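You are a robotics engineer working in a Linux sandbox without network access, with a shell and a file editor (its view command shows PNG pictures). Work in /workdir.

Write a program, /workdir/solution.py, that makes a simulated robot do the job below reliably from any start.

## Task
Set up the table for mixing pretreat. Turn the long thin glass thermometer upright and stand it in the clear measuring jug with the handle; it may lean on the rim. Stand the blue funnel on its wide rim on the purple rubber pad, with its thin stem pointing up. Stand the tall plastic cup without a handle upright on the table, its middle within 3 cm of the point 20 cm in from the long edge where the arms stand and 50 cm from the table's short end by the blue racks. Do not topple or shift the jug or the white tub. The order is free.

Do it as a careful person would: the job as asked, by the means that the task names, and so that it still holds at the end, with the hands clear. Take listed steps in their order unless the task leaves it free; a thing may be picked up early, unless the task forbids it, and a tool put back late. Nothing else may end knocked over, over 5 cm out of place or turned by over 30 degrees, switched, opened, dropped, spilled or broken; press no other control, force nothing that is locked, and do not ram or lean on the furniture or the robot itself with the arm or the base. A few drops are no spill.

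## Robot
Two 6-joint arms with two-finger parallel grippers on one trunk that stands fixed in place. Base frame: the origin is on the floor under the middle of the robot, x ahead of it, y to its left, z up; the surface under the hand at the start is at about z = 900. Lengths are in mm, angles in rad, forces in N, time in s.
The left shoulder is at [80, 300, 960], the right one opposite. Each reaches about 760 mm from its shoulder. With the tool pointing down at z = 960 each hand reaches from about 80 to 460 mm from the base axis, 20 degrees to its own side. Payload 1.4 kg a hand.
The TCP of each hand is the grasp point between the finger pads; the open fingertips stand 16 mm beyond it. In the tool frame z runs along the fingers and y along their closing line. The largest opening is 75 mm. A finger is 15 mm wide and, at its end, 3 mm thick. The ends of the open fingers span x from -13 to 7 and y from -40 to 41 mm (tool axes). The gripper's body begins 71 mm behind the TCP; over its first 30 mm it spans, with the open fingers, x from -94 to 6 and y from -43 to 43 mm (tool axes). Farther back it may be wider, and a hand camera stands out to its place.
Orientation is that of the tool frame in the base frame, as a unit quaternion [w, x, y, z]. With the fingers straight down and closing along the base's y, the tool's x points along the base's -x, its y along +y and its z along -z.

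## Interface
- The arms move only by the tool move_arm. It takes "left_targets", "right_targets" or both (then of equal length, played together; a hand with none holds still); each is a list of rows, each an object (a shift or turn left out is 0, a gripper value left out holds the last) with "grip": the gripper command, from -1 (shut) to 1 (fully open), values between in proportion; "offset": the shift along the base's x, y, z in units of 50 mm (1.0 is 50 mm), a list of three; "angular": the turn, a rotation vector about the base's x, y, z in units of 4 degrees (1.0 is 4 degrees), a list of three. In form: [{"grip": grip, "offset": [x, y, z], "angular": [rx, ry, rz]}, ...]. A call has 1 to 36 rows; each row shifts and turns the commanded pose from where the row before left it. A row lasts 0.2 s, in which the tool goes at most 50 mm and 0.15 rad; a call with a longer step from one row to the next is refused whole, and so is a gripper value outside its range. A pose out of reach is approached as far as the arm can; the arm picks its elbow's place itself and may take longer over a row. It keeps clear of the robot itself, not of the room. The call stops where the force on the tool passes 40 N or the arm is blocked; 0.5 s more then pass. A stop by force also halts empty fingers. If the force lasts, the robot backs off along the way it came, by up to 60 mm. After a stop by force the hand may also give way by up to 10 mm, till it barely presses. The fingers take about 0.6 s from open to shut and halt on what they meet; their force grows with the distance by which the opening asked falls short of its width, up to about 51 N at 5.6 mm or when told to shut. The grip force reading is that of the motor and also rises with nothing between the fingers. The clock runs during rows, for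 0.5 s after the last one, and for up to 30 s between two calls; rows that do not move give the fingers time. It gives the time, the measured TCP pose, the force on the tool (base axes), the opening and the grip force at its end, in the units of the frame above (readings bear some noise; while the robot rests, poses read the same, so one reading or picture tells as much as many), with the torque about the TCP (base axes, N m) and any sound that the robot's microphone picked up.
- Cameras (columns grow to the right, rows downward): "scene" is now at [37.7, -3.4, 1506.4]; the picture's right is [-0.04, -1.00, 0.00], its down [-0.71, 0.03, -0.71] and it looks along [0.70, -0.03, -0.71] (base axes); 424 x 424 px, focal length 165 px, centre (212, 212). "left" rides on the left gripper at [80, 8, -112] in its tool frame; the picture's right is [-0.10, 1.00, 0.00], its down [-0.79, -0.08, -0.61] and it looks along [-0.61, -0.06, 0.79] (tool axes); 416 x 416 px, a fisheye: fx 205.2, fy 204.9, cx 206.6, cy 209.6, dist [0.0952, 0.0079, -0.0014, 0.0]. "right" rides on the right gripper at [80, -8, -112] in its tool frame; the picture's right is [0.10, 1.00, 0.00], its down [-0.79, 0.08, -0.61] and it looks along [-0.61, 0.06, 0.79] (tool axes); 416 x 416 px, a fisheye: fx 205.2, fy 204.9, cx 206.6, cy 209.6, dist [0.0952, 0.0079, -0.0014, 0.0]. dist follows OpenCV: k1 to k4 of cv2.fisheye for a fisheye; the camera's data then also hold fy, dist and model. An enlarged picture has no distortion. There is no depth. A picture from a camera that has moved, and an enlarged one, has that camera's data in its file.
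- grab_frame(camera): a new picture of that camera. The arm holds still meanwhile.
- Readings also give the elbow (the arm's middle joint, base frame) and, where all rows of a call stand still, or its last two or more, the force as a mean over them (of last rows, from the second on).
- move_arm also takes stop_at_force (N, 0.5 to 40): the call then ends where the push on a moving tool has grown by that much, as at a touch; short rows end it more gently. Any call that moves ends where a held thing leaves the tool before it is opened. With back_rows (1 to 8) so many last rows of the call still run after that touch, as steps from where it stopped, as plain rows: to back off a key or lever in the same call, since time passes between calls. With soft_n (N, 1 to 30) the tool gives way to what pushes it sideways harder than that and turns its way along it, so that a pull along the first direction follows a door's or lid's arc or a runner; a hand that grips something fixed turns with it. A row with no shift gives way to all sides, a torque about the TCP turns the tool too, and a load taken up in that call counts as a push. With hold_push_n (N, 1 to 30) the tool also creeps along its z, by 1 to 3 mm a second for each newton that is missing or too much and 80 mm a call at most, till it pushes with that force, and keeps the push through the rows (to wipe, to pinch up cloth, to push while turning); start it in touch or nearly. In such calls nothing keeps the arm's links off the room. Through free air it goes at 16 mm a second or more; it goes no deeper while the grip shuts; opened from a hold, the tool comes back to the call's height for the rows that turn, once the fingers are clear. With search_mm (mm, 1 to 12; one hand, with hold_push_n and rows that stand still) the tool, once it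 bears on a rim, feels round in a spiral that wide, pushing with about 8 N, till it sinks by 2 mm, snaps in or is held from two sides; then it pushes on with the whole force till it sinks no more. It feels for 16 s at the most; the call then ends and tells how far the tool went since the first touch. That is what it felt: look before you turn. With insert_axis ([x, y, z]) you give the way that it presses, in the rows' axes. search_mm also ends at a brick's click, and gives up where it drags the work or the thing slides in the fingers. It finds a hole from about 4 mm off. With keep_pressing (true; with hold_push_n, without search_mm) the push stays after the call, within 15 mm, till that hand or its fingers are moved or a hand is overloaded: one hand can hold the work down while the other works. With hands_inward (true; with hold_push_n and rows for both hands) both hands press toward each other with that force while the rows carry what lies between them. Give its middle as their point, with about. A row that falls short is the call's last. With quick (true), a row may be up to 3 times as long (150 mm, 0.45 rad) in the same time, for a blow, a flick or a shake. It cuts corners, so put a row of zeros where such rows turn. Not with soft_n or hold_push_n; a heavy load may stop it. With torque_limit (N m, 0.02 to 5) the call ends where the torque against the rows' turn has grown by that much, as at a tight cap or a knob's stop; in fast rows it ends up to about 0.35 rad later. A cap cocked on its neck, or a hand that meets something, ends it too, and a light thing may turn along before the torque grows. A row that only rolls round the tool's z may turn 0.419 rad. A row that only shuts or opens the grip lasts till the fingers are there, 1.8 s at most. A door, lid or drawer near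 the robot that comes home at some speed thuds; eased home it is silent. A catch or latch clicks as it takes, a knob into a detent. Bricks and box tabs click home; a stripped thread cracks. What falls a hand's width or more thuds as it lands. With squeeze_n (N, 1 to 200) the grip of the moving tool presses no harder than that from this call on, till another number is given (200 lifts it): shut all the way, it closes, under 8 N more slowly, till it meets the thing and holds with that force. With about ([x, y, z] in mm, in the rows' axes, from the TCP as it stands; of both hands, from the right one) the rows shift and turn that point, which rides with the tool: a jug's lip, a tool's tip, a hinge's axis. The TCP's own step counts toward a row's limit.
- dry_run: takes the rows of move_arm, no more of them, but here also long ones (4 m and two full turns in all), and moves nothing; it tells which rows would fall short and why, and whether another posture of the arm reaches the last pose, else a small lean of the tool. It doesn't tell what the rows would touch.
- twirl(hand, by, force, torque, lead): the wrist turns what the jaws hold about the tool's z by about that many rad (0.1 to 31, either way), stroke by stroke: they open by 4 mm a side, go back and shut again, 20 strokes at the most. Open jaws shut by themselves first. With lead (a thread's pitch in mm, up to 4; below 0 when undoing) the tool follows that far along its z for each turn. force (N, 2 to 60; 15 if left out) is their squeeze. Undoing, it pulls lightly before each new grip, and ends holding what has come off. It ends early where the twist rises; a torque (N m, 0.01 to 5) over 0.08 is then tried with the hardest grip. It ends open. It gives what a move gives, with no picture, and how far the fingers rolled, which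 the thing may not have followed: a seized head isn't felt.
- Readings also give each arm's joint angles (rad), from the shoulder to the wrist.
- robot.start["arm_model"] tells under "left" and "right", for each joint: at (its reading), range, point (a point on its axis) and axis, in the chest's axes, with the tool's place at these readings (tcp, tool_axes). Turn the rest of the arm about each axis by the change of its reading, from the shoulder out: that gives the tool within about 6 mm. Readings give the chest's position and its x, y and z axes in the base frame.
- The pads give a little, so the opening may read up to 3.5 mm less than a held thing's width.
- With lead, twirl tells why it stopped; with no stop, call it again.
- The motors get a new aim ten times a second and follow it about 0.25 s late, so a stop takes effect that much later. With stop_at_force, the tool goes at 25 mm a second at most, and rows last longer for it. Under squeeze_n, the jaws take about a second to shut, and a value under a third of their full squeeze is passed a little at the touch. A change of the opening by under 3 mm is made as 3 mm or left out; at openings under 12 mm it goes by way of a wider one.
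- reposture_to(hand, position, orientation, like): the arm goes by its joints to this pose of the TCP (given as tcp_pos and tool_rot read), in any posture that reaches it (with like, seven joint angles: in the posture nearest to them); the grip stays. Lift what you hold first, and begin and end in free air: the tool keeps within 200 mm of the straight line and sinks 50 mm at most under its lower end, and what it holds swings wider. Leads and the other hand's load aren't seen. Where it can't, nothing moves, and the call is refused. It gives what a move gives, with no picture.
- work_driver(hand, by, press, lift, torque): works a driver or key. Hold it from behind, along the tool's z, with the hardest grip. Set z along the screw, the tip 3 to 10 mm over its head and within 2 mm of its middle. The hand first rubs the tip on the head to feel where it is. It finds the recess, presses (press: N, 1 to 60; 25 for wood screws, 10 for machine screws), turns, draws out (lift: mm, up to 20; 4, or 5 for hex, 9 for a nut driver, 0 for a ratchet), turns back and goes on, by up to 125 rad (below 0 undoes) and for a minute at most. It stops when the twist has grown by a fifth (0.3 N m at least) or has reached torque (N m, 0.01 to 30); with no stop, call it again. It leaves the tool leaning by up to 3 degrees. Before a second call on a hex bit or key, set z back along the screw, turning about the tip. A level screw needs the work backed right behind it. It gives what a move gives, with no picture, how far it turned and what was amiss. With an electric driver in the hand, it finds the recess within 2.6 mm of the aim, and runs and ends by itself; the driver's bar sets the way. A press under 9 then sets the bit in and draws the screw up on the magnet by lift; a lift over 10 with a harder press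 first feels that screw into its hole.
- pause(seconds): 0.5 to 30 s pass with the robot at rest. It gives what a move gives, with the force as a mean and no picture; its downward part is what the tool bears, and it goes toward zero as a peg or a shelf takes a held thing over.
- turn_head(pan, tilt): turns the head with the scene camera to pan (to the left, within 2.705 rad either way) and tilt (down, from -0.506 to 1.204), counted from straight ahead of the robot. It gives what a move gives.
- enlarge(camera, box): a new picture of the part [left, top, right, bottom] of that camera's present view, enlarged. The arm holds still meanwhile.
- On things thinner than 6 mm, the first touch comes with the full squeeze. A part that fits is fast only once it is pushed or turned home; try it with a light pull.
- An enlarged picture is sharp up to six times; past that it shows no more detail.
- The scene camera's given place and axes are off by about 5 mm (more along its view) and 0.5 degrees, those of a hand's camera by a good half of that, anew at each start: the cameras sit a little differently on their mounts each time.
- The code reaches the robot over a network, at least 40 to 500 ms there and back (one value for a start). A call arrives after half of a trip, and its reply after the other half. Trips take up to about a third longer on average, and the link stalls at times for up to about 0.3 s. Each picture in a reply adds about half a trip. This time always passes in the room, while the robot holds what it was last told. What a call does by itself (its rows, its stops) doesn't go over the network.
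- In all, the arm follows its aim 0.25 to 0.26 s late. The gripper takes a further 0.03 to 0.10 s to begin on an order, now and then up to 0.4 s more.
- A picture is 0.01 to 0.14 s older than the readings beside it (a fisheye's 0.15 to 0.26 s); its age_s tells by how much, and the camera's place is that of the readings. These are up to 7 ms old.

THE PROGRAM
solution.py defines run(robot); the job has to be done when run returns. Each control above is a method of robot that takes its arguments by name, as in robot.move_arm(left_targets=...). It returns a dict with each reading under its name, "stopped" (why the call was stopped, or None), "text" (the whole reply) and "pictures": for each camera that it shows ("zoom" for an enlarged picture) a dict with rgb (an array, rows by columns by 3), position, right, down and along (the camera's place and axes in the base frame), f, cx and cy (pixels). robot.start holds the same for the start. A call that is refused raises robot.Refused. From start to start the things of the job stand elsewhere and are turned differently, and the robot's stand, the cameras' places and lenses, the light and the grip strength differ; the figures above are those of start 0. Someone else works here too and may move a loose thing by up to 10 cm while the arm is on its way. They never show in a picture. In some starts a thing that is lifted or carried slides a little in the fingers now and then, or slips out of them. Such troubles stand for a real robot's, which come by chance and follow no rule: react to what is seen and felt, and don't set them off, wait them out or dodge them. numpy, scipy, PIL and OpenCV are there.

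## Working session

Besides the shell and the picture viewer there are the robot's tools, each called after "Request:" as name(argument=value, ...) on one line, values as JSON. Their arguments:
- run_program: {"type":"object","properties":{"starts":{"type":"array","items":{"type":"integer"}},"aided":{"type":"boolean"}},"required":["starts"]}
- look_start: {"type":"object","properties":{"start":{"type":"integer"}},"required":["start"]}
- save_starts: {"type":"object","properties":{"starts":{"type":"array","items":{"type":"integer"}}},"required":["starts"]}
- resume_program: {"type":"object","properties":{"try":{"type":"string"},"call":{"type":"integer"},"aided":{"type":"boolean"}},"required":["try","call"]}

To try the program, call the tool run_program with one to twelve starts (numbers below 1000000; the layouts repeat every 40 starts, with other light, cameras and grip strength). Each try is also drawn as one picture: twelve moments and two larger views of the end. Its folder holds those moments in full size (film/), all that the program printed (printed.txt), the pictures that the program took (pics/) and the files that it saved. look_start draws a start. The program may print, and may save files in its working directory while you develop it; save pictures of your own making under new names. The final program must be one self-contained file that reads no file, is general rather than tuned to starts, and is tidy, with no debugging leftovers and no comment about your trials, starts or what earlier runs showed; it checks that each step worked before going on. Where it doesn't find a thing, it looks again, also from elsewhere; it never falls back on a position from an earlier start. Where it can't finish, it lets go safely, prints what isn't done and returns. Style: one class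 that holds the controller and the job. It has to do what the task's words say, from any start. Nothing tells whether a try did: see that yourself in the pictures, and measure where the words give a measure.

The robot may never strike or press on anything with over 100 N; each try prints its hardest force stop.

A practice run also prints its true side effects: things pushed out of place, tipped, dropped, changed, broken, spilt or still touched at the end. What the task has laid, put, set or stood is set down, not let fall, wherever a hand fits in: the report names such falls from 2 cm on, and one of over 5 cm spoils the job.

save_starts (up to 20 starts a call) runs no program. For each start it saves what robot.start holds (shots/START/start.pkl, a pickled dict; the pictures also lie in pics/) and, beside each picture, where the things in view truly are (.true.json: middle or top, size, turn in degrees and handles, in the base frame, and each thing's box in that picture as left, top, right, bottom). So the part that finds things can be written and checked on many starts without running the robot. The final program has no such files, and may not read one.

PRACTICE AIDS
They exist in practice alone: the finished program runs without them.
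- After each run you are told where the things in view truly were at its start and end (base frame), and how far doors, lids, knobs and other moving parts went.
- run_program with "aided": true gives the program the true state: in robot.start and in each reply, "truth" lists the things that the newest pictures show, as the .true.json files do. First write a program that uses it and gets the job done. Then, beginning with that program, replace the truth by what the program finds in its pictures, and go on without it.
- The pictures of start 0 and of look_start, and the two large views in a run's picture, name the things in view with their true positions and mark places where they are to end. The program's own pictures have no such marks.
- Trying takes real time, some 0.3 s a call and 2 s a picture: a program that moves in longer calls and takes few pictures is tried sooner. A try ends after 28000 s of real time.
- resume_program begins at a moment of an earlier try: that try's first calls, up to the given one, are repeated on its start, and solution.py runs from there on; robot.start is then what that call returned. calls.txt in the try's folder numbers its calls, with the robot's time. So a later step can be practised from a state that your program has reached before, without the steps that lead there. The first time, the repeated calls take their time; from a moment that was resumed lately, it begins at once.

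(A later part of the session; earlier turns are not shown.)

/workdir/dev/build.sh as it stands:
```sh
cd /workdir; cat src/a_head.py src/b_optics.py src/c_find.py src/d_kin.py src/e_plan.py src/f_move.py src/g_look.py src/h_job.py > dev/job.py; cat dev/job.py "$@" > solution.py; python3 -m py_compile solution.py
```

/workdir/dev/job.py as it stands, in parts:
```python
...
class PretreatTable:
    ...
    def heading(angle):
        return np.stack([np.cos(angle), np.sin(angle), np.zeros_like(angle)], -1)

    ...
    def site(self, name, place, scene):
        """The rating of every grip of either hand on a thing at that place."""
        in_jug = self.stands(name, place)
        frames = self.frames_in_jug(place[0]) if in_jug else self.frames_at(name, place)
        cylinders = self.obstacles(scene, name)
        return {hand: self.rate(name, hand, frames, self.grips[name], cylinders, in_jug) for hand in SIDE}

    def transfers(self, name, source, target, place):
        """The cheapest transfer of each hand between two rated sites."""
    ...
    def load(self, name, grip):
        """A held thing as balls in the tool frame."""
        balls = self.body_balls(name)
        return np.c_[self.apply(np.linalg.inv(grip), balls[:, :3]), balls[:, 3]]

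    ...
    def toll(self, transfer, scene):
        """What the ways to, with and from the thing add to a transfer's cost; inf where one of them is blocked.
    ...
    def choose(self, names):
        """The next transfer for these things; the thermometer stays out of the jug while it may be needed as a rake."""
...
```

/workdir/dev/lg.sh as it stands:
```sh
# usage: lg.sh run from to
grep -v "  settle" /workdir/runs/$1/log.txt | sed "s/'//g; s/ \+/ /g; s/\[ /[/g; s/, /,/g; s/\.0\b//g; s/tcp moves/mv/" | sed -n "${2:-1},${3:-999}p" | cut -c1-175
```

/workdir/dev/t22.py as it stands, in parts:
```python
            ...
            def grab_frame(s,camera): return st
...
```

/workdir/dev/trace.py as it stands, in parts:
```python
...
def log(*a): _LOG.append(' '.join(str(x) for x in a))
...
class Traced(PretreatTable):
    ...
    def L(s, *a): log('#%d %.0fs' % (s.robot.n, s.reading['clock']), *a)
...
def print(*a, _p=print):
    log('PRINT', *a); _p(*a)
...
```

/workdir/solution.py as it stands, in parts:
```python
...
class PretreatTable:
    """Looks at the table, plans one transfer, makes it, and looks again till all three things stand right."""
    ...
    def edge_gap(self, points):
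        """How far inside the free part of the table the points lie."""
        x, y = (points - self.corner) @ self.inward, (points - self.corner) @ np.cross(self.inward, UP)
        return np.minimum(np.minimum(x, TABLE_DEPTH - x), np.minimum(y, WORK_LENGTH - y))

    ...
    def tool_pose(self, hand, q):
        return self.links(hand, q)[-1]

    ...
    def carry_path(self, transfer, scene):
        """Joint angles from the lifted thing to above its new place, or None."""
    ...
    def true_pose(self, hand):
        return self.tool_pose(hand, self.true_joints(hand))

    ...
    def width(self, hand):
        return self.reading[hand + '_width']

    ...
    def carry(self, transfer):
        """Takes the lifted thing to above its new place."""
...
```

Request:
run_program(starts=[135,258,339,420,501,622,705,827,909,1030,1111,1232])

```text
start 135: the program ran to its end; ended at 347 s after 178 calls; force stops 0; side effects: none; picture: runs/035_start135/film.png
truly, at the start (base frame, mm): lab thermometer middle [469.0, 17.0, 905.0], turned -121.0 degrees; measuring jug middle [655.0, -335.0, 972.0], turned 70.0 degrees; funnel middle [788.0, -82.0, 962.0], turned 58.0 degrees; rubber pad middle [579.0, 265.0, 906.0], turned 39.0 degrees; plastic cup middle [746.0, 116.0, 970.0], turned 175.0 degrees; white table far end top [680.0, -120.0, 900.0], turned 0.0 degrees; white ink tub middle [1025.0, -9.0, 954.0], turned 68.0 degrees; sleeve hoop middle [427.0, -704.0, 989.0], turned -16.0 degrees; sleeve hoop middle [443.0, -710.0, 974.0], turned 0.0 degrees; bar clamp middle [322.0, -904.0, 791.0], turned 0.0 degrees
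truly, at the end (base frame, mm): lab thermometer middle [612.0, -313.0, 1053.0], turned 137.0 degrees; measuring jug middle [655.0, -335.0, 972.0], turned 70.0 degrees; funnel middle [571.0, 269.0, 974.0], turned 97.0 degrees; rubber pad middle [579.0, 265.0, 906.0], turned 39.0 degrees; plastic cup middle [507.0, -101.0, 970.0], turned 117.0 degrees; white ink tub middle [1025.0, -9.0, 954.0], turned 68.0 degrees; sleeve hoop middle [427.0, -704.0, 989.0], turned -16.0 degrees; sleeve hoop middle [443.0, -710.0, 974.0], turned 0.0 degrees
truly, parts that move: second cuff lock turns from 0 (shut) to 100 (open) degrees: -1 at the start, -1 to -1 on the way, -1 at the end
Drawing the cup nearer: the left hand does not see the cup where it was
The table is set.

start 258: the program ran to its end; ended at 271 s after 168 calls; force stops 0; side effects: none; picture: runs/035_start258/film.png
truly, at the start (base frame, mm): lab thermometer middle [420.0, -6.0, 905.0], turned 32.0 degrees; measuring jug middle [437.0, -333.0, 972.0], turned 174.0 degrees; funnel middle [667.0, -29.0, 962.0], turned 85.0 degrees; rubber pad middle [436.0, 292.0, 906.0], turned 65.0 degrees; plastic cup middle [628.0, 327.0, 970.0], turned 3.0 degrees; white ink tub middle [729.0, 126.0, 954.0], turned 112.0 degrees; sleeve hoop middle [427.0, -604.0, 989.0], turned -16.0 degrees; sleeve hoop middle [443.0, -610.0, 974.0], turned 0.0 degrees; bar clamp middle [322.0, -804.0, 791.0], turned 0.0 degrees; sleeve platen middle [473.0, -809.0, 941.0], turned 0.0 degrees; clamp jaw middle [259.0, -804.0, 774.0], slid to 0.5 (shut 0.0, open -105.0)
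truly, at the end (base frame, mm): lab thermometer middle [416.0, -372.0, 1053.0], turned -132.0 degrees; measuring jug middle [437.0, -333.0, 972.0], turned 174.0 degrees; funnel middle [428.0, 297.0, 974.0], turned 113.0 degrees; rubber pad middle [436.0, 292.0, 906.0], turned 65.0 degrees; plastic cup middle [501.0, -3.0, 970.0], turned -26.0 degrees; white table far end top [680.0, -20.0, 900.0], turned 0.0 degrees; white ink tub middle [729.0, 126.0, 954.0], turned 112.0 degrees; sleeve hoop middle [427.0, -604.0, 989.0], turned -16.0 degrees; bar clamp middle [322.0, -804.0, 791.0], turned 0.0 degrees; sleeve hoop middle [443.0, -610.0, 974.0], turned 0.0 degrees
truly, parts that move: clamp jaw slides from 0 (shut) to -105 (open) mm: 0.5 at the start, 0.5 to 0.5 on the way, 0.5 at the end; second cuff lock turns from 0 (shut) to 100 (open) degrees: -1 at the start, -1 to -1 on the way, -1 at the end
Moving the rod: the right arm stopped: stopped in row 6 (right hand): the held thing left the tool; the commanded pose is now the measured one
The table is set.

start 339: the program ran to its end; ended at 267 s after 159 calls; force stops 0; side effects: none; picture: runs/035_start339/film.png
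truly, at the start (base frame, mm): lab thermometer middle [474.0, -21.0, 905.0], turned 128.0 degrees; measuring jug middle [509.0, -260.0, 972.0], turned -157.0 degrees; funnel middle [705.0, -36.0, 962.0], turned 38.0 degrees; rubber pad middle [527.0, 326.0, 906.0], turned -84.0 degrees; plastic cup middle [780.0, 225.0, 970.0], turned 175.0 degrees; white table far end top [780.0, -20.0, 900.0], turned 0.0 degrees; white ink tub middle [937.0, 76.0, 954.0], turned 176.0 degrees; sleeve hoop middle [527.0, -604.0, 989.0], turned -16.0 degrees
truly, at the end (base frame, mm): lab thermometer middle [485.0, -290.0, 1053.0], turned -138.0 degrees; measuring jug middle [509.0, -260.0, 972.0], turned -157.0 degrees; funnel middle [525.0, 338.0, 974.0], turned 78.0 degrees; rubber pad middle [527.0, 326.0, 906.0], turned -84.0 degrees; plastic cup middle [603.0, -8.0, 970.0], turned 156.0 degrees; white ink tub middle [937.0, 76.0, 954.0], turned 176.0 degrees
The table is set.

start 420: the program ran to its end; ended at 340 s after 197 calls; force stops 0; side effects: none; picture: runs/035_start420/film.png
truly, at the start (base frame, mm): lab thermometer middle [470.0, -44.0, 905.0], turned 115.0 degrees; measuring jug middle [505.0, -457.0, 972.0], turned -134.0 degrees; funnel middle [647.0, -135.0, 962.0], turned -86.0 degrees; rubber pad middle [430.0, 204.0, 906.0], turned -112.0 degrees; plastic cup middle [714.0, 119.0, 970.0], turned -5.0 degrees; white table far end top [730.0, -170.0, 900.0], turned 0.0 degrees; white ink tub middle [886.0, 42.0, 954.0], turned 163.0 degrees
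truly, at the end (base frame, mm): lab thermometer middle [463.0, -451.0, 1053.0], turned -164.0 degrees; measuring jug middle [505.0, -457.0, 972.0], turned -134.0 degrees; funnel middle [434.0, 192.0, 974.0], turned -46.0 degrees; rubber pad middle [430.0, 204.0, 906.0], turned -112.0 degrees; plastic cup middle [555.0, -162.0, 970.0], turned -35.0 degrees; white table far end top [730.0, -170.0, 900.0], turned 0.0 degrees; white ink tub middle [886.0, 42.0, 954.0], turned 163.0 degrees
Moving the rod: the right arm stopped: stopped in row 8 (right hand): the held thing left the tool; the commanded pose is now the measured one
Moving the rod: the right arm stopped: stopped in row 10 (right hand): the held thing left the tool; the commanded pose is now the measured one
The table is set.

start 501: the program ran to its end; ended at 214 s after 117 calls; force stops 0; side effects: none; picture: runs/035_start501/film.png
truly, at the start (base frame, mm): lab thermometer middle [442.0, -6.0, 905.0], turned 20.0 degrees; measuring jug middle [460.0, -264.0, 972.0], turned -32.0 degrees; funnel middle [605.0, 178.0, 962.0], turned 132.0 degrees; rubber pad middle [428.0, 306.0, 906.0], turned 85.0 degrees; plastic cup middle [689.0, 353.0, 970.0], turned 137.0 degrees; white table far end top [680.0, -70.0, 900.0], turned 0.0 degrees; white ink tub middle [776.0, 71.0, 954.0], turned -90.0 degrees; sleeve hoop middle [427.0, -654.0, 989.0], turned -16.0 degrees; sleeve hoop middle [443.0, -660.0, 974.0], turned 0.0 degrees; bar clamp middle [322.0, -854.0, 791.0], turned 0.0 degrees
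truly, at the end (base frame, mm): lab thermometer middle [409.0, -215.0, 1052.0], turned 133.0 degrees; measuring jug middle [460.0, -264.0, 972.0], turned -32.0 degrees; funnel middle [419.0, 306.0, 974.0], turned 147.0 degrees; rubber pad middle [428.0, 306.0, 906.0], turned 85.0 degrees; plastic cup middle [512.0, -47.0, 970.0], turned 94.0 degrees; white table far end top [680.0, -70.0, 900.0], turned 0.0 degrees; white ink tub middle [776.0, 71.0, 954.0], turned -90.0 degrees; sleeve hoop middle [427.0, -654.0, 989.0], turned -16.0 degrees; sleeve hoop middle [443.0, -660.0, 974.0], turned 0.0 degrees; bar clamp middle [322.0, -854.0, 791.0], turned 0.0 degrees
The table is set.

start 622: the program ran to its end; ended at 399 s after 227 calls; force stops 0; side effects: none; picture: runs/035_start622/film.png
truly, at the start (base frame, mm): lab thermometer middle [477.0, -67.0, 905.0], turned -118.0 degrees; measuring jug middle [547.0, -429.0, 972.0], turned -144.0 degrees; funnel middle [802.0, -131.0, 962.0], turned 79.0 degrees; rubber pad middle [477.0, 209.0, 906.0], turned -57.0 degrees; plastic cup middle [827.0, 170.0, 970.0], turned 42.0 degrees; white table far end top [780.0, -220.0, 900.0], turned 0.0 degrees; white ink tub middle [977.0, 41.0, 954.0], turned 60.0 degrees
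truly, at the end (base frame, mm): lab thermometer middle [508.0, -420.0, 1053.0], turned 176.0 degrees; measuring jug middle [547.0, -429.0, 972.0], turned -144.0 degrees; funnel middle [470.0, 225.0, 974.0], turned 114.0 degrees; rubber pad middle [477.0, 209.0, 906.0], turned -57.0 degrees; plastic cup middle [591.0, -194.0, 970.0], turned -10.0 degrees; white ink tub middle [977.0, 41.0, 954.0], turned 60.0 degrees
The table is set.

start 705: the program ran to its end; ended at 324 s after 152 calls; force stops 0; side effects: none; picture: runs/035_start705/film.png
truly, at the start (base frame, mm): lab thermometer middle [440.0, 57.0, 905.0], turned -119.0 degrees; measuring jug middle [614.0, -260.0, 972.0], turned 88.0 degrees; funnel middle [751.0, -17.0, 962.0], turned 68.0 degrees; rubber pad middle [562.0, 292.0, 906.0], turned -126.0 degrees; plastic cup middle [766.0, 395.0, 970.0], turned -133.0 degrees; white table far end top [680.0, -20.0, 900.0], turned 0.0 degrees; white ink tub middle [936.0, 2.0, 954.0], turned 94.0 degrees; sleeve hoop middle [427.0, -604.0, 989.0], turned -16.0 degrees; sleeve hoop middle [443.0, -610.0, 974.0], turned 0.0 degrees; bar clamp middle [322.0, -804.0, 791.0], turned 0.0 degrees; sleeve platen middle [473.0, -809.0, 941.0], turned 0.0 degrees
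truly, at the end (base frame, mm): lab thermometer middle [579.0, -314.0, 1053.0], turned -125.0 degrees; measuring jug middle [614.0, -260.0, 972.0], turned 88.0 degrees; funnel middle [560.0, 296.0, 974.0], turned 93.0 degrees; rubber pad middle [562.0, 292.0, 906.0], turned -126.0 degrees; plastic cup middle [501.0, -7.0, 970.0], turned -116.0 degrees; white ink tub middle [936.0, 2.0, 954.0], turned 94.0 degrees; sleeve hoop middle [427.0, -604.0, 989.0], turned -16.0 degrees; bar clamp middle [322.0, -804.0, 791.0], turned 0.0 degrees; sleeve hoop middle [443.0, -610.0, 974.0], turned 0.0 degrees
truly, parts that move: second cuff lock turns from 0 (shut) to 100 (open) degrees: -1 at the start, -1 to -1 on the way, -1 at the end
The table is set.

start 827: the program ran to its end; ended at 200 s after 124 calls; force stops 0; side effects: none; picture: runs/035_start827/film.png
truly, at the start (base frame, mm): lab thermometer middle [421.0, -19.0, 905.0], turned 50.0 degrees; measuring jug middle [398.0, -258.0, 972.0], turned -100.0 degrees; funnel middle [666.0, -100.0, 962.0], turned -111.0 degrees; rubber pad middle [417.0, 231.0, 906.0], turned -67.0 degrees; plastic cup middle [625.0, 302.0, 970.0], turned -130.0 degrees; white table far end top [680.0, -20.0, 900.0], turned 0.0 degrees; white ink tub middle [783.0, 144.0, 954.0], turned 77.0 degrees; sleeve hoop middle [427.0, -604.0, 989.0], turned -16.0 degrees; sleeve hoop middle [443.0, -610.0, 974.0], turned 0.0 degrees; bar clamp middle [322.0, -804.0, 791.0], turned 0.0 degrees; sleeve platen middle [473.0, -809.0, 941.0], turned 0.0 degrees
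truly, at the end (base frame, mm): lab thermometer middle [396.0, -188.0, 1052.0], turned 102.0 degrees; measuring jug middle [398.0, -258.0, 972.0], turned -100.0 degrees; funnel middle [420.0, 225.0, 974.0], turned -61.0 degrees; rubber pad middle [417.0, 231.0, 906.0], turned -67.0 degrees; plastic cup middle [499.0, -8.0, 970.0], turned -163.0 degrees; white table far end top [680.0, -20.0, 900.0], turned 0.0 degrees; white ink tub middle [783.0, 144.0, 954.0], turned 77.0 degrees; sleeve hoop middle [427.0, -604.0, 989.0], turned -16.0 degrees; bar clamp middle [322.0, -804.0, 791.0], turned 0.0 degrees; sleeve hoop middle [443.0, -610.0, 974.0], turned 0.0 degrees
The table is set.

start 909: the program ran to its end; ended at 309 s after 179 calls; force stops 0; side effects: none; picture: runs/035_start909/film.png
truly, at the start (base frame, mm): lab thermometer middle [537.0, 73.0, 905.0], turned -38.0 degrees; measuring jug middle [561.0, -325.0, 972.0], turned 147.0 degrees; funnel middle [770.0, 162.0, 962.0], turned -102.0 degrees; rubber pad middle [563.0, 322.0, 906.0], turned -37.0 degrees; plastic cup middle [772.0, 317.0, 970.0], turned 156.0 degrees; white table far end top [830.0, -70.0, 900.0], turned 0.0 degrees; white ink tub middle [966.0, 225.0, 954.0], turned 160.0 degrees
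truly, at the end (base frame, mm): lab thermometer middle [522.0, -336.0, 1053.0], turned -169.0 degrees; measuring jug middle [561.0, -325.0, 972.0], turned 147.0 degrees; funnel middle [569.0, 303.0, 974.0], turned -91.0 degrees; rubber pad middle [563.0, 322.0, 906.0], turned -37.0 degrees; plastic cup middle [662.0, -55.0, 970.0], turned 105.0 degrees; white table far end top [830.0, -70.0, 900.0], turned 0.0 degrees; white ink tub middle [966.0, 225.0, 954.0], turned 160.0 degrees
The table is set.

start 1030: the program ran to its end; ended at 278 s after 162 calls; force stops 0; side effects: none; picture: runs/035_start1030/film.png
truly, at the start (base frame, mm): lab thermometer middle [511.0, 102.0, 905.0], turned 157.0 degrees; measuring jug middle [578.0, -228.0, 972.0], turned 166.0 degrees; funnel middle [746.0, 26.0, 962.0], turned 1.0 degrees; rubber pad middle [587.0, 327.0, 906.0], turned 92.0 degrees; plastic cup middle [758.0, 364.0, 970.0], turned 134.0 degrees; white table far end top [780.0, -20.0, 900.0], turned 0.0 degrees; white ink tub middle [938.0, -3.0, 954.0], turned 79.0 degrees; sleeve hoop middle [527.0, -604.0, 989.0], turned -16.0 degrees; sleeve hoop middle [543.0, -610.0, 974.0], turned 0.0 degrees
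truly, at the end (base frame, mm): lab thermometer middle [541.0, -236.0, 1053.0], turned -173.0 degrees; measuring jug middle [578.0, -228.0, 972.0], turned 166.0 degrees; funnel middle [597.0, 330.0, 974.0], turned 41.0 degrees; rubber pad middle [587.0, 327.0, 906.0], turned 92.0 degrees; plastic cup middle [611.0, -9.0, 970.0], turned 143.0 degrees; white ink tub middle [938.0, -3.0, 954.0], turned 79.0 degrees
The table is set.

start 1111: the program ran to its end; ended at 250 s after 140 calls; force stops 0; side effects: none; picture: runs/035_start1111/film.png
truly, at the start (base frame, mm): lab thermometer middle [417.0, -101.0, 905.0], turned 152.0 degrees; measuring jug middle [498.0, -327.0, 972.0], turned -51.0 degrees; funnel middle [672.0, 65.0, 962.0], turned -166.0 degrees; rubber pad middle [366.0, 274.0, 906.0], turned 174.0 degrees; plastic cup middle [652.0, 266.0, 970.0], turned 61.0 degrees; white table far end top [680.0, -120.0, 900.0], turned 0.0 degrees; white ink tub middle [854.0, 178.0, 954.0], turned 160.0 degrees; sleeve hoop middle [427.0, -704.0, 989.0], turned -16.0 degrees; sleeve hoop middle [443.0, -710.0, 974.0], turned 0.0 degrees
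truly, at the end (base frame, mm): lab thermometer middle [452.0, -154.0, 905.0], turned 153.0 degrees; measuring jug middle [498.0, -327.0, 972.0], turned -51.0 degrees; funnel middle [363.0, 266.0, 974.0], turned -150.0 degrees; rubber pad middle [366.0, 274.0, 906.0], turned 174.0 degrees; plastic cup middle [503.0, -98.0, 970.0], turned 21.0 degrees; white table far end top [680.0, -120.0, 900.0], turned 0.0 degrees; white ink tub middle [854.0, 178.0, 954.0], turned 160.0 degrees; sleeve hoop middle [427.0, -704.0, 989.0], turned -16.0 degrees; sleeve hoop middle [443.0, -710.0, 974.0], turned 0.0 degrees
Moving the rod: the right hand does not see the rod where it was
Moving the rod: the right arm stopped: stopped in row 6 (right hand): the held thing left the tool; the commanded pose is now the measured one
Moving the rod: no clear way for the right arm
Not done: the thermometer does not stand in the jug

start 1232: the program ran to its end; ended at 247 s after 163 calls; force stops 0; side effects: thermometer on the floor; picture: runs/035_start1232/film.png
truly, at the start (base frame, mm): lab thermometer middle [477.0, -117.0, 905.0], turned -154.0 degrees; measuring jug middle [502.0, -343.0, 972.0], turned 130.0 degrees; funnel middle [566.0, 90.0, 962.0], turned -25.0 degrees; rubber pad middle [524.0, 304.0, 906.0], turned 66.0 degrees; plastic cup middle [672.0, 267.0, 970.0], turned -103.0 degrees; white table far end top [730.0, -120.0, 900.0], turned 0.0 degrees; white ink tub middle [869.0, -5.0, 954.0], turned 67.0 degrees
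truly, at the end (base frame, mm): lab thermometer middle [234.0, -364.0, 11.0], turned -103.0 degrees; measuring jug middle [502.0, -343.0, 972.0], turned 130.0 degrees; funnel middle [534.0, 296.0, 974.0], turned 0.0 degrees; rubber pad middle [524.0, 304.0, 906.0], turned 66.0 degrees; plastic cup middle [561.0, -106.0, 970.0], turned -156.0 degrees; white table far end top [730.0, -120.0, 900.0], turned 0.0 degrees; white ink tub middle [869.0, -5.0, 954.0], turned 67.0 degrees; sleeve hoop middle [477.0, -704.0, 989.0], turned -16.0 degrees
Moving the rod: the right arm stopped: stopped in row 6 (right hand): the held thing left the tool; the commanded pose is now the measured one
Not done: the thermometer does not stand in the jug
```

View /workdir/runs/035_start1232/film.png

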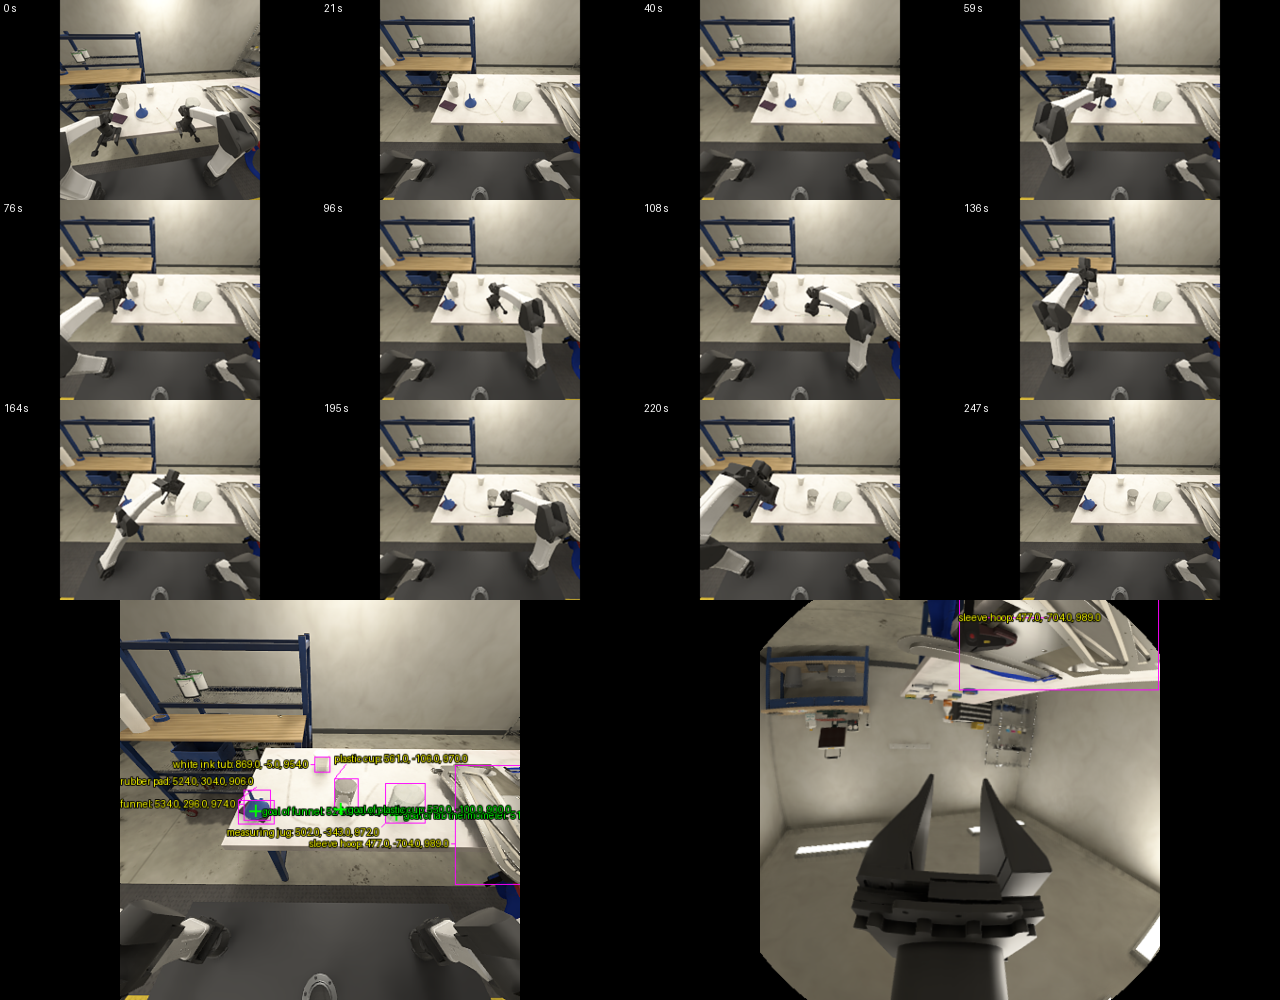

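```bash
cd /workdir; grep -h -B6 -A2 "PRINT Moving the rod.*left the tool" runs/0[23]*/log.txt | grep -v "^--" | grep "shut\|PRINT\|settle\| rod \[\|jug at" | cut -c1-140 | head -70; grep -l "PRINT Moving the rod.*left the tool" runs/0*/log.txt
```

```text
#121 260s     settle [432.7 -38.2 957.6] err [0.9 0.7 1.1] calls 2
#125 264s     settle [440.6 -30.3 931.6] err [-1.1 -0.8 -1.7] calls 3
#129 272s   shut w 9.7 31.2
PRINT Moving the rod: the right arm stopped: stopped in row 6 (right hand): the held thing left the tool; the commanded pose is now the meas
#133 279s     settle [422.8 -44.3 983.7] err [ 0.6  0.4 -1.8] calls 1
#159 330s     settle [508.3 -71.1 931.6] err [-0.2  1.   0.1] calls 2
#164 340s   shut w 10.0 27.7
#165 342s     settle [496.3 -76.8 947.6] err [-1.  -0.7 -4.3] calls 1
PRINT Moving the rod: the right arm stopped: stopped in row 5 (right hand): the held thing left the tool; the commanded pose is now the meas
#169 349s     settle [ 488.4  -80.4 1056. ] err [ 0.9 -1.2 -2.2] calls 1
#106 192s     settle [439.2 -35.4 931.6] err [-1.3  0.5  1.6] calls 1
#111 201s   shut w 10.0 21.5
#113 204s     settle [429.3 -40.6 947.6] err [0.1 0.2 2.7] calls 2
PRINT Moving the rod: the right arm stopped: stopped in row 7 (right hand): the held thing left the tool; the commanded pose is now the meas
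#117 210s     settle [ 458.   -93.5 1060.1] err [ 0.6 -0.6 -1.3] calls 1
#60 105s     settle [458.8  30.9 930.4] err [-0.6  0.6 -1.4] calls 2
#64 112s   shut w 10.1 25.1
#66 115s     settle [445.9  35.  946.4] err [-1.  -0.1  0.6] calls 2
PRINT Moving the rod: the left arm stopped: stopped in row 10 (left hand): the held thing left the tool; the commanded pose is now the measu
#70 121s     settle [ 468.9   34.5 1052.5] err [-0.4  0.2  0.3] calls 1
#97 172s     settle [361.1 -55.4 931.6] err [-1.   1.6  1. ] calls 1
#101 179s   shut w 10.1 23.6
#102 181s     settle [351.3 -63.9 947.6] err [-1.4 -0.3 -3.2] calls 1
PRINT Moving the rod: the right arm stopped: stopped in row 7 (right hand): the held thing left the tool; the commanded pose is now the meas
PRINT While backing out: a pose is beyond the right arm
runs/014_start0/log.txt
runs/017_start7/log.txt
runs/017_start9/log.txt
runs/026_start15/log.txt
runs/026_start16/log.txt
runs/027_start7/log.txt
runs/028_start27/log.txt
runs/028_start34/log.txt
```

```bash
cd /workdir; cp solution.py clean_035.py; cp -r src src_bak_035; cat > dev/x_carry.py <<'E'
_old_follow = Traced.follow
def _carry(s, t):
    if t['name'] == 'rod':
        p = s.carry_path(t, s.scene)
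        if p is not None:
            F = s.tool_pose(t['hand'], p) @ np.linalg.inv(t['grip'])
            for f in F[::max(1, len(F) // 10)]: log('   path bulb', f[:3, 3], 'mid', f[:3, 3] + 150 * f[:3, 0], 'top', f[:3, 3] + 300 * f[:3, 0], 'edge', s.edge_gap(f[:3, 3] + 150 * f[:3, 0]).round())
    try: PretreatTable.carry(s, t)
    except s.Trouble:
        f = s.true_pose(t['hand']) @ np.linalg.inv(t['grip']); s.L('LOST at bulb', f[:3, 3], 'mid', f[:3, 3] + 150 * f[:3, 0], 'top', f[:3, 3] + 300 * f[:3, 0], 'corner', s.corner, 'w', s.width(t['hand'])); raise
Traced.carry = _carry
E
sh dev/build.sh dev/trace.py dev/x_carry.py
```

```text
(no output)
```

Request:
run_program(starts=[1232,1111], aided=true)

```text
start 1232: the program ran to its end; ended at 242 s after 144 calls; force stops 0; side effects: none; picture: runs/036_start1232/film.png
truly, at the start (base frame, mm): lab thermometer middle [477.0, -117.0, 905.0], turned -154.0 degrees; measuring jug middle [502.0, -343.0, 972.0], turned 130.0 degrees; funnel middle [566.0, 90.0, 962.0], turned -25.0 degrees; rubber pad middle [524.0, 304.0, 906.0], turned 66.0 degrees; plastic cup middle [672.0, 267.0, 970.0], turned -103.0 degrees; white table far end top [730.0, -120.0, 900.0], turned 0.0 degrees; white ink tub middle [869.0, -5.0, 954.0], turned 67.0 degrees
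truly, at the end (base frame, mm): lab thermometer middle [473.0, -319.0, 1053.0], turned 137.0 degrees; measuring jug middle [502.0, -343.0, 972.0], turned 130.0 degrees; funnel middle [533.0, 295.0, 974.0], turned 0.0 degrees; rubber pad middle [524.0, 304.0, 906.0], turned 66.0 degrees; plastic cup middle [557.0, -98.0, 970.0], turned -151.0 degrees; white ink tub middle [869.0, -5.0, 954.0], turned 67.0 degrees; sleeve hoop middle [477.0, -704.0, 989.0], turned -16.0 degrees
The table is set.

start 1111: the program ran to its end; ended at 224 s after 132 calls; force stops 0; side effects: none; picture: runs/036_start1111/film.png
truly, at the start (base frame, mm): lab thermometer middle [417.0, -101.0, 905.0], turned 152.0 degrees; measuring jug middle [498.0, -327.0, 972.0], turned -51.0 degrees; funnel middle [672.0, 65.0, 962.0], turned -166.0 degrees; rubber pad middle [366.0, 274.0, 906.0], turned 174.0 degrees; plastic cup middle [652.0, 266.0, 970.0], turned 61.0 degrees; white table far end top [680.0, -120.0, 900.0], turned 0.0 degrees; white ink tub middle [854.0, 178.0, 954.0], turned 160.0 degrees; sleeve hoop middle [427.0, -704.0, 989.0], turned -16.0 degrees; sleeve hoop middle [443.0, -710.0, 974.0], turned 0.0 degrees
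truly, at the end (base frame, mm): lab thermometer middle [438.0, -317.0, 1053.0], turned -176.0 degrees; measuring jug middle [498.0, -327.0, 972.0], turned -51.0 degrees; funnel middle [363.0, 264.0, 974.0], turned -147.0 degrees; rubber pad middle [366.0, 274.0, 906.0], turned 174.0 degrees; plastic cup middle [503.0, -98.0, 970.0], turned 15.0 degrees; white table far end top [680.0, -120.0, 900.0], turned 0.0 degrees; white ink tub middle [854.0, 178.0, 954.0], turned 160.0 degrees; sleeve hoop middle [427.0, -704.0, 989.0], turned -16.0 degrees; sleeve hoop middle [443.0, -710.0, 974.0], turned 0.0 degrees
Moving the rod: the right hand does not see the rod where it was
The table is set.
```

```bash
cd /workdir; sh dev/lg.sh 036_start1232 | grep -A22 "MAKE rod" | cut -c1-150 | grep "MAKE\|path\|shut"; sh dev/lg.sh 036_start1111 | grep -A22 "MAKE rod" | cut -c1-150 | grep "MAKE\|path\|shut"; sed -n 50,75p runs/035_start1232/calls.txt | tr '\n' ';'; echo; sed -n 95,140p runs/035_start1111/calls.txt | tr '\n' ';'
```

```text
#47 80s MAKE rod right cost 0.9 tilt 75 [153.4 -0. 12.6] to [408.2 54.5 905. -0. -1. 0. ]
#59 103s shut w 9.8 29.2
 path bulb [596.6 -55. 935. ] mid [462. -121.2 935. ] top [327.5 -187.5 935. ] edge 114
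 path bulb [588.3 -45.1 935. ] mid [458.3 -120. 935. ] top [328.3 -194.8 935. ] edge 110
 path bulb [570.1 -26.5 935. ] mid [450.9 -117.5 935. ] top [331.7 -208.6 935. ] edge 103
 path bulb [549.8 -9.3 935. ] mid [443.4 -115.1 935. ] top [337. -220.8 935. ] edge 95
 path bulb [527.5 6. 935. ] mid [435.9 -112.7 935. ] top [344.2 -231.4 935. ] edge 88
 path bulb [503.7 19.3 935. ] mid [428.3 -110.3 935. ] top [352.9 -240. 935. ] edge 80
 path bulb [478.5 30.4 935. ] mid [420.7 -108. 935. ] top [362.9 -246.4 935. ] edge 72
 path bulb [452.2 39. 935. ] mid [413.1 -105.8 935. ] top [373.9 -250.6 935. ] edge 65
 path bulb [425.2 45.1 935. ] mid [405.4 -103.6 935. ] top [385.6 -252.3 935. ] edge 57
 path bulb [397.8 48.5 935. ] mid [397.8 -101.5 935. ] top [397.8 -251.5 935. ] edge 50
#74 128s MAKE cup left cost 0.2 tilt 32 [-1.8 -47. 137. ] to [548.2 -105.7 900. ]
#86 149s shut w 4.5 29.5
#102 173s MAKE rod right cost 1.3 tilt 90 [205. 0. 11.5] to [509.9 -360.2 900. 0. 0. 1. ]
#114 197s shut w 9.9 24.1
 path bulb [397. 49.6 935. ] mid [398.3 -100.4 935. ] top [399.6 -250.4 935. ] edge 50
 path bulb [432.5 60.1 1099.1] mid [438. -88.6 1080.5] top [443.6 -237.3 1061.9] edge 90
 path bulb [398.6 50.1 1280.6] mid [415.9 -95.2 1247.4] top [433.2 -240.4 1214.2] edge 68
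 path bulb [336.3 30.7 1378.7] mid [367.5 -113.1 1350. ] top [398.8 -257. 1321.3] edge 19
 path bulb [347. 21.4 1326.3] mid [384.1 -123.9 1330.7] top [421.1 -269.2 1335.1] edge 36
 path bulb [364.6 -1.3 1271.7] mid [402.4 -141.3 1310.2] top [440.1 -281.3 1348.7] edge 54
 path bulb [388.1 -37.9 1218.6] mid [421.9 -165.4 1289.9] top [455.7 -293. 1361.3] edge 74
 path bulb [415.7 -88.1 1170.7] mid [441.8 -196.1 1271.4] top [467.9 -304.1 1372.2] edge 94
 path bulb [445.1 -150.8 1131.4] mid [461.1 -232.6 1256.1] top [477. -314.5 1380.7] edge 113
 path bulb [473.3 -223.8 1103.7] mid [478.4 -274. 1245. ] top [483.5 -324.2 1386.3] edge 130
 path bulb [497.5 -304.3 1089.9] mid [492.6 -319. 1239.1] top [487.7 -333.6 1388.3] edge 145
#46 79s MAKE rod right cost 0.8 tilt 77 [207.9 0. 12.6] to [488.1 -318.9 900. 0. 0. 1. ]
#65 115s MAKE rod right cost 1.8 tilt 77 [257.9 0. 12.6] to [488.1 -318.9 900. 0. 0. 1. ]
#78 142s shut w 9.9 24.5
 path bulb [625.1 -181.6 935. ] mid [491.4 -113.6 935. ] top [357.7 -45.6 935. ] edge 193
 path bulb [682.4 -122.5 1102.6] mid [552.7 -50.4 1080.8] top [423. 21.8 1059. ] edge 254
 path bulb [685.2 -119.7 1304.7] mid [566.4 -36.2 1266.7] top [447.7 47.2 1228.8] edge 268
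 path bulb [657.2 -181.3 1418.9] mid [550. -81.4 1386.7] top [442.9 18.5 1354.5] edge 252
 path bulb [658.4 -256.2 1354.7] mid [560.7 -142.4 1357.4] top [463. -28.7 1360.2] edge 262
 path bulb [643.8 -314.3 1290. ] mid [560.5 -195.4 1327.7] top [477.2 -76.4 1365.5] edge 262
 path bulb [617.8 -353.3 1228.9] mid [551.7 -238.7 1299.6] top [485.7 -124.1 1370.3] edge 253
 path bulb [585.5 -372.6 1175.2] mid [537. -271.8 1275. ] top [488.5 -170.9 1374.8] edge 238
 path bulb [551.9 -373.8 1132.4] mid [519. -295. 1255.7] top [486. -216.2 1379. ] edge 220
 path bulb [521.3 -359.5 1103.2] mid [500. -309.4 1243. ] top [478.6 -259.3 1382.7] edge 201
 path bulb [497.1 -334.2 1089.6] mid [481.9 -317. 1237.8] top [466.8 -299.8 1386.1] edge 183
#103 179s MAKE cup left cost 0.1 tilt 40 [-4.4 47.1 138.3] to [498.5 -102.2 900. ]
50 82.4 s enlarge;51 85.0 s move_arm;52 91.0 s move_arm;53 91.1 s grab_frame;54 92.8 s move_arm;55 92.9 s grab_frame;56 94.6 s move_arm;57 96.2 s move_arm;58 97.2 s move_arm;59 98.6 s move_arm;60 98.7 s grab_frame;61 102.5 s move_arm;62 104.3 s move_arm;63 108.4 s move_arm;64 109.6 s move_arm;65 111.4 s move_arm;66 113.0 s move_arm;67 115.0 s move_arm;68 116.0 s move_arm;69 117.2 s move_arm;70 119.0 s move_arm;71 126.9 s move_arm;72 127.9 s reposture_to;73 128.0 s enlarge;74 128.1 s enlarge;75 128.3 s enlarge;
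95 169.8 s move_arm;96 169.9 s grab_frame;97 171.5 s move_arm;98 171.6 s grab_frame;99 173.3 s move_arm;100 174.9 s move_arm;101 176.3 s move_arm;102 178.1 s move_arm;103 178.2 s grab_frame;104 182.5 s move_arm;105 184.9 s move_arm;106 185.7 s move_arm;107 186.9 s move_arm;108 188.6 s move_arm;109 196.4 s move_arm;110 198.6 s move_arm;111 199.4 s reposture_to;112 199.5 s enlarge;113 199.7 s enlarge;114 199.8 s enlarge;115 202.2 s move_arm;116 210.2 s move_arm;117 212.4 s move_arm;118 212.6 s grab_frame;119 214.2 s move_arm;120 214.3 s grab_frame;121 216.0 s move_arm;122 217.8 s move_arm;123 219.2 s move_arm;124 221.0 s move_arm;125 221.1 s grab_frame;126 225.4 s move_arm;127 227.2 s move_arm;128 229.2 s move_arm;129 231.0 s move_arm;130 232.8 s move_arm;131 234.8 s move_arm;132 235.9 s move_arm;133 237.1 s move_arm;134 238.9 s move_arm;135 246.7 s move_arm;136 248.7 s move_arm;137 249.5 s reposture_to;138 249.7 s enlarge;139 249.8 s enlarge;140 250.0 s enlarge;
```

```bash
cd /workdir; cat > solution.py <<'E'
from PIL import Image
def run(robot):
    s = robot.start
    print({k: s[k] for k in s if k.startswith('right_') and 'joint' not in k and 'elbow' not in k}, s['stopped'], s.get('sound'))
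    for k in range(3):
        r = robot.grab_frame(camera='scene')
        print(r['clock'], r['right_width'], [(t['centre'], t.get('yaw'), t.get('tilt')) for t in r.get('truth', []) if 'thermo' in t['name']])
        robot.pause(seconds=0.5)
    robot.enlarge(camera='scene', box=[130, 130, 330, 330])
E
cat runs/035_start1232/printed.txt
```

```text
Moving the rod: the right arm stopped: stopped in row 6 (right hand): the held thing left the tool; the commanded pose is now the measured one
Not done: the thermometer does not stand in the jug
```

Request:
resume_program(try="runs/035_start1232", call=63, aided=true)

```text
start 1232: the program crashed; ended at 109 s after 1 calls; force stops 0; side effects: thermometer is still touched; picture: runs/037_start1232/film.png
truly, at the start (base frame, mm): lab thermometer middle [477.0, -117.0, 905.0], turned -154.0 degrees; measuring jug middle [502.0, -343.0, 972.0], turned 130.0 degrees; funnel middle [566.0, 90.0, 962.0], turned -25.0 degrees; rubber pad middle [524.0, 304.0, 906.0], turned 66.0 degrees; plastic cup middle [672.0, 267.0, 970.0], turned -103.0 degrees; white table far end top [730.0, -120.0, 900.0], turned 0.0 degrees; white ink tub middle [869.0, -5.0, 954.0], turned 67.0 degrees
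truly, at the end (base frame, mm): lab thermometer middle [399.0, -104.0, 932.0], turned -90.0 degrees; measuring jug middle [502.0, -343.0, 972.0], turned 130.0 degrees; funnel middle [534.0, 296.0, 974.0], turned 0.0 degrees; rubber pad middle [524.0, 304.0, 906.0], turned 66.0 degrees; plastic cup middle [672.0, 267.0, 970.0], turned -103.0 degrees; white table far end top [730.0, -120.0, 900.0], turned 0.0 degrees; white ink tub middle [869.0, -5.0, 954.0], turned 67.0 degrees
{'right_tcp_pos': [397.2, -101.4, 947.5], 'right_tool_rot': [0.1, -0.69, 0.709, 0.103], 'right_contact_force': [4.1, 0.9, -0.4], 'right_torque': [-0.03, -0.05, -0.06], 'right_width': 9.8, 'right_gripper_force': 29.5} None None
Traceback (most recent call last):
  File "solution.py", line 7, in run
    print(r['clock'], r['right_width'], [(t['centre'], t.get('yaw'), t.get('tilt')) for t in r.get('truth', []) if 'thermo' in t['name']])
          ~^^^^^^^^^
KeyError: 'clock'
```

```bash
cd /workdir; sed -n 104,130p runs/035_start1232/calls.txt | tr '\n' ';'; sed -i "s/print(r\['clock'\], r\['right_width'\], /print(/" solution.py; echo; cat runs/035_start1232/pics/$(ls runs/035_start1232/pics | grep right.json | tail -4 | head -1)
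```

```text
104 182.5 s move_arm;105 182.6 s grab_frame;106 184.1 s move_arm;107 184.2 s grab_frame;108 185.9 s move_arm;109 186.7 s move_arm;110 188.5 s move_arm;111 189.9 s move_arm;112 191.6 s move_arm;113 191.6 s grab_frame;114 195.3 s move_arm;115 197.1 s move_arm;116 198.6 s move_arm;117 199.4 s move_arm;118 200.6 s move_arm;119 202.2 s move_arm;120 209.1 s move_arm;121 209.9 s reposture_to;122 209.9 s enlarge;123 210.1 s enlarge;124 210.2 s enlarge;125 211.8 s enlarge;126 211.9 s enlarge;127 212.1 s enlarge;128 212.2 s enlarge;129 212.4 s enlarge;130 212.5 s enlarge;
{"position": [404.0, -71.5, 1033.9], "right": [0.9953, 0.0754, 0.0598], "down": [0.0274, -0.8173, 0.5757], "along": [0.0922, -0.5714, -0.8155], "f": 205.2, "cx": 206.6, "cy": 209.6, "fy": 204.9, "dist": [0.0952, 0.0079, -0.0014, 0.0], "model": "fisheye", "age_s": 0.221}
```

Request:
resume_program(try="runs/035_start1232", call=116, aided=true)

```text
start 1232: the program ran to its end; ended at 205 s after 7 calls; force stops 0; side effects: none; picture: runs/038_start1232/film.png
truly, at the start (base frame, mm): lab thermometer middle [477.0, -117.0, 905.0], turned -154.0 degrees; measuring jug middle [502.0, -343.0, 972.0], turned 130.0 degrees; funnel middle [566.0, 90.0, 962.0], turned -25.0 degrees; rubber pad middle [524.0, 304.0, 906.0], turned 66.0 degrees; plastic cup middle [672.0, 267.0, 970.0], turned -103.0 degrees; white table far end top [730.0, -120.0, 900.0], turned 0.0 degrees; white ink tub middle [869.0, -5.0, 954.0], turned 67.0 degrees
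truly, at the end (base frame, mm): lab thermometer middle [414.0, -128.0, 906.0], turned -71.0 degrees; measuring jug middle [502.0, -343.0, 972.0], turned 130.0 degrees; funnel middle [534.0, 296.0, 974.0], turned 0.0 degrees; rubber pad middle [524.0, 304.0, 906.0], turned 66.0 degrees; plastic cup middle [550.0, -97.0, 970.0], turned -152.0 degrees; white ink tub middle [869.0, -5.0, 954.0], turned 67.0 degrees
{'right_tcp_pos': [408.9, -142.9, 1072.9], 'right_tool_rot': [0.155, 0.41, 0.879, 0.19], 'right_contact_force': [1.8, 0.0, -1.6], 'right_torque': [-0.05, 0.04, -0.11], 'right_width': 0.0, 'right_gripper_force': 0.1} stopped in row 16 (right hand): the held thing left the tool; the commanded pose is now the measured one None
[([414.0, -128.0, 906.0], -71.0, 1)]
[([414.0, -128.0, 906.0], -71.0, 0)]
[([414.0, -128.0, 906.0], -71.0, 0)]
```

```bash
cd /workdir; sh dev/build.sh; cat dev/t13.py; cat > dev/t34.py <<'E'
import sys,numpy as np,types,os,pickle,time
src=''.join(open('src/'+f).read()+'\n' for f in sorted(os.listdir('src')) if f.endswith('.py'))
m=types.ModuleType('m'); exec(src,m.__dict__)
np.set_printoptions(precision=2,suppress=True,linewidth=200)
st=pickle.load(open('shots/0/start.pkl','rb'))
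c=m.PretreatTable(types.SimpleNamespace(start=st,Refused=KeyError))
c.corner=np.array([300,400,900.]); c.inward=np.array([1.,0,0])
way=c.heading(np.radians(153.))
c.scene={'rod':(np.array([452,-154,905.])-150*way,way),'jug':np.array([488.6,-315.3,900]),'cup':np.array([503,-98,900.]),'funnel':np.array([371,271,912.]),'pad':(np.array([366,274,912.]),c.heading(np.radians(174.))),'tub':np.array([854,178,900.])}
s=c.site('rod',c.scene['rod'],c.scene); t=c.site('rod',(c.scene['jug'],m.UP),c.scene)
for h in m.SIDE: print(h,np.isfinite(s[h][0]).sum(),np.isfinite(t[h][0]).sum(),np.isfinite(s[h][0]+t[h][0]).sum(),s[h][0].min())
for tr in c.transfers('rod',s,t,(c.scene['jug'],m.UP)): print(tr['cost'],tr['grip'][:3,3],c.toll(tr,c.scene))
t0=time.time(); r=c.choose(('rod',)); print(r and (r['name'],r['hand'],r['cost'],r['place']),time.time()-t0)
E
python3 dev/t34.py
```

```text
import sys,glob,pickle,time,json,collections,numpy as np
np.set_printoptions(precision=1,suppress=True,linewidth=200)
exec(''.join(open('src/'+f).read() for f in ('a_head.py','b_optics.py','c_find.py','d_kin.py','e_plan.py')))
def make(s):
    T={}
    for c in ('scene','left','right'):
        for t in json.load(open(f'shots/{s}/pics/000_{c}.true.json'))['things']: T.setdefault(t['name'],t)
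    J=PretreatTable.__new__(PretreatTable); J.play={h:np.zeros(6) for h in SIDE}; J.inward=np.array([1.,0,0]); J.last_seen={}; J.sweep_limit=dict.fromkeys(FAR,FINGER_REACH)
    far=T.get('white table far end'); J.corner=(np.array(far.get('top',far.get('centre')))+[-380,520,0]) if far else np.array([300,500,900.])
    way=lambda n:J.heading(np.radians(T[n]['yaw']))
    def c(n,back=0,z=900): p=np.array(T[n]['centre'])-back*way(n); p[2]=z; return p
    J.scene={'cup':c('plastic cup'),'funnel':c('funnel',10),'jug':c('measuring jug',15),'tub':c('white ink tub'),'pad':(c('rubber pad',0,912),way('rubber pad')),'rod':(c('lab thermometer',150,905),way('lab thermometer'))}
    J.grips={};J.grip_costs={}
    for n in ('cup','funnel','rod'):
        J.grips[n],J.grip_costs[n]=map(np.array,zip(*getattr(J,n+'_grips')()))
    J.mistrust={(n,h):np.zeros(len(J.grips[n])) for n in J.grips for h in SIDE}
    return J
def sim(s):
    J=make(s); names=('cup','funnel','rod'); t0=time.time(); o=[]
    for k in range(7):
        if not names: break
        while w:=J.next_sweep([n for n in names if n in FAR]):
            n,h=w['name'],w['hand']; P=w['poses']; v=(P[3]-P[2])[:2,3]; u=J.unit(P[0][:2,2]); lat=np.array([-u[1],u[0]])*w['side']; L=v@lat
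            J.scene[n]=J.scene[n]+np.append(L*lat-0.33*L*u,0); o.append('%s%+d %.0f'%(n[0].upper(),w['side'],np.hypot(*(J.scene[n]-J.mount(h))[:2])))
        m=J.next_transfer(names)
        if m is None: o.append('STUCK '+','.join(names)); break
        n,h=m['name'],m['hand']; G=m['grip']; dest=J.destination(n,J.scene); final=dest is not None and np.allclose(np.hstack(dest),np.hstack(m['place'])); jug=final and n=='rod'
        A=J.key_poses(n,h,m['from'],G,False); B=J.key_poses(n,h,m['to'],G,jug); home=HOME*[SIDE[h],1,1,1,1,1]
        b=J.body_balls(n); load=np.c_[J.apply(np.linalg.inv(G),b[:,:3]),b[:,3]]; cyl=J.obstacles(J.scene,n)
        p1=J.free_path(h,home,J.joints_for(h,A[1]),J.obstacles(J.scene),OPENING[n])
        p2=J.free_path(h,J.joints_for(h,A[2]),J.joints_for(h,B[2]),cyl,10,load) if jug else J.level_path(h,A[2],B[2],cyl,load)
        J.scene[n]=m['place']; p3=J.free_path(h,J.joints_for(h,B[1]),home,J.obstacles(J.scene),OPENING[n])
        lift='X' if p2 is None else int(J.tool_pose(h,p2)[:,2,3].max()-A[0][2,3])
        o.append('%s%s:%s t%d c%.0f up%s%s'%(n[0],'' if final else '*',h[0],np.degrees(np.arcsin(-G[2,2])),m['cost'],lift,'' if p1 is not None and p3 is not None else ' NOPATH%d%d'%(p1 is None,p3 is None)))
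        if final: names=tuple(x for x in names if x!=n)
    print(s,' | '.join(o),'%.0fs'%(time.time()-t0),flush=True)
if __name__=='__main__':
    for s in (map(int,sys.argv[1:]) if len(sys.argv)>1 else range(40)): sim(s)
left 17 0 0 0.03215954962424101
right 30 24 8 0.12610743690596662
1.6351494327455995 [257.9    0.    12.55] inf
None 1.7503113746643066
```

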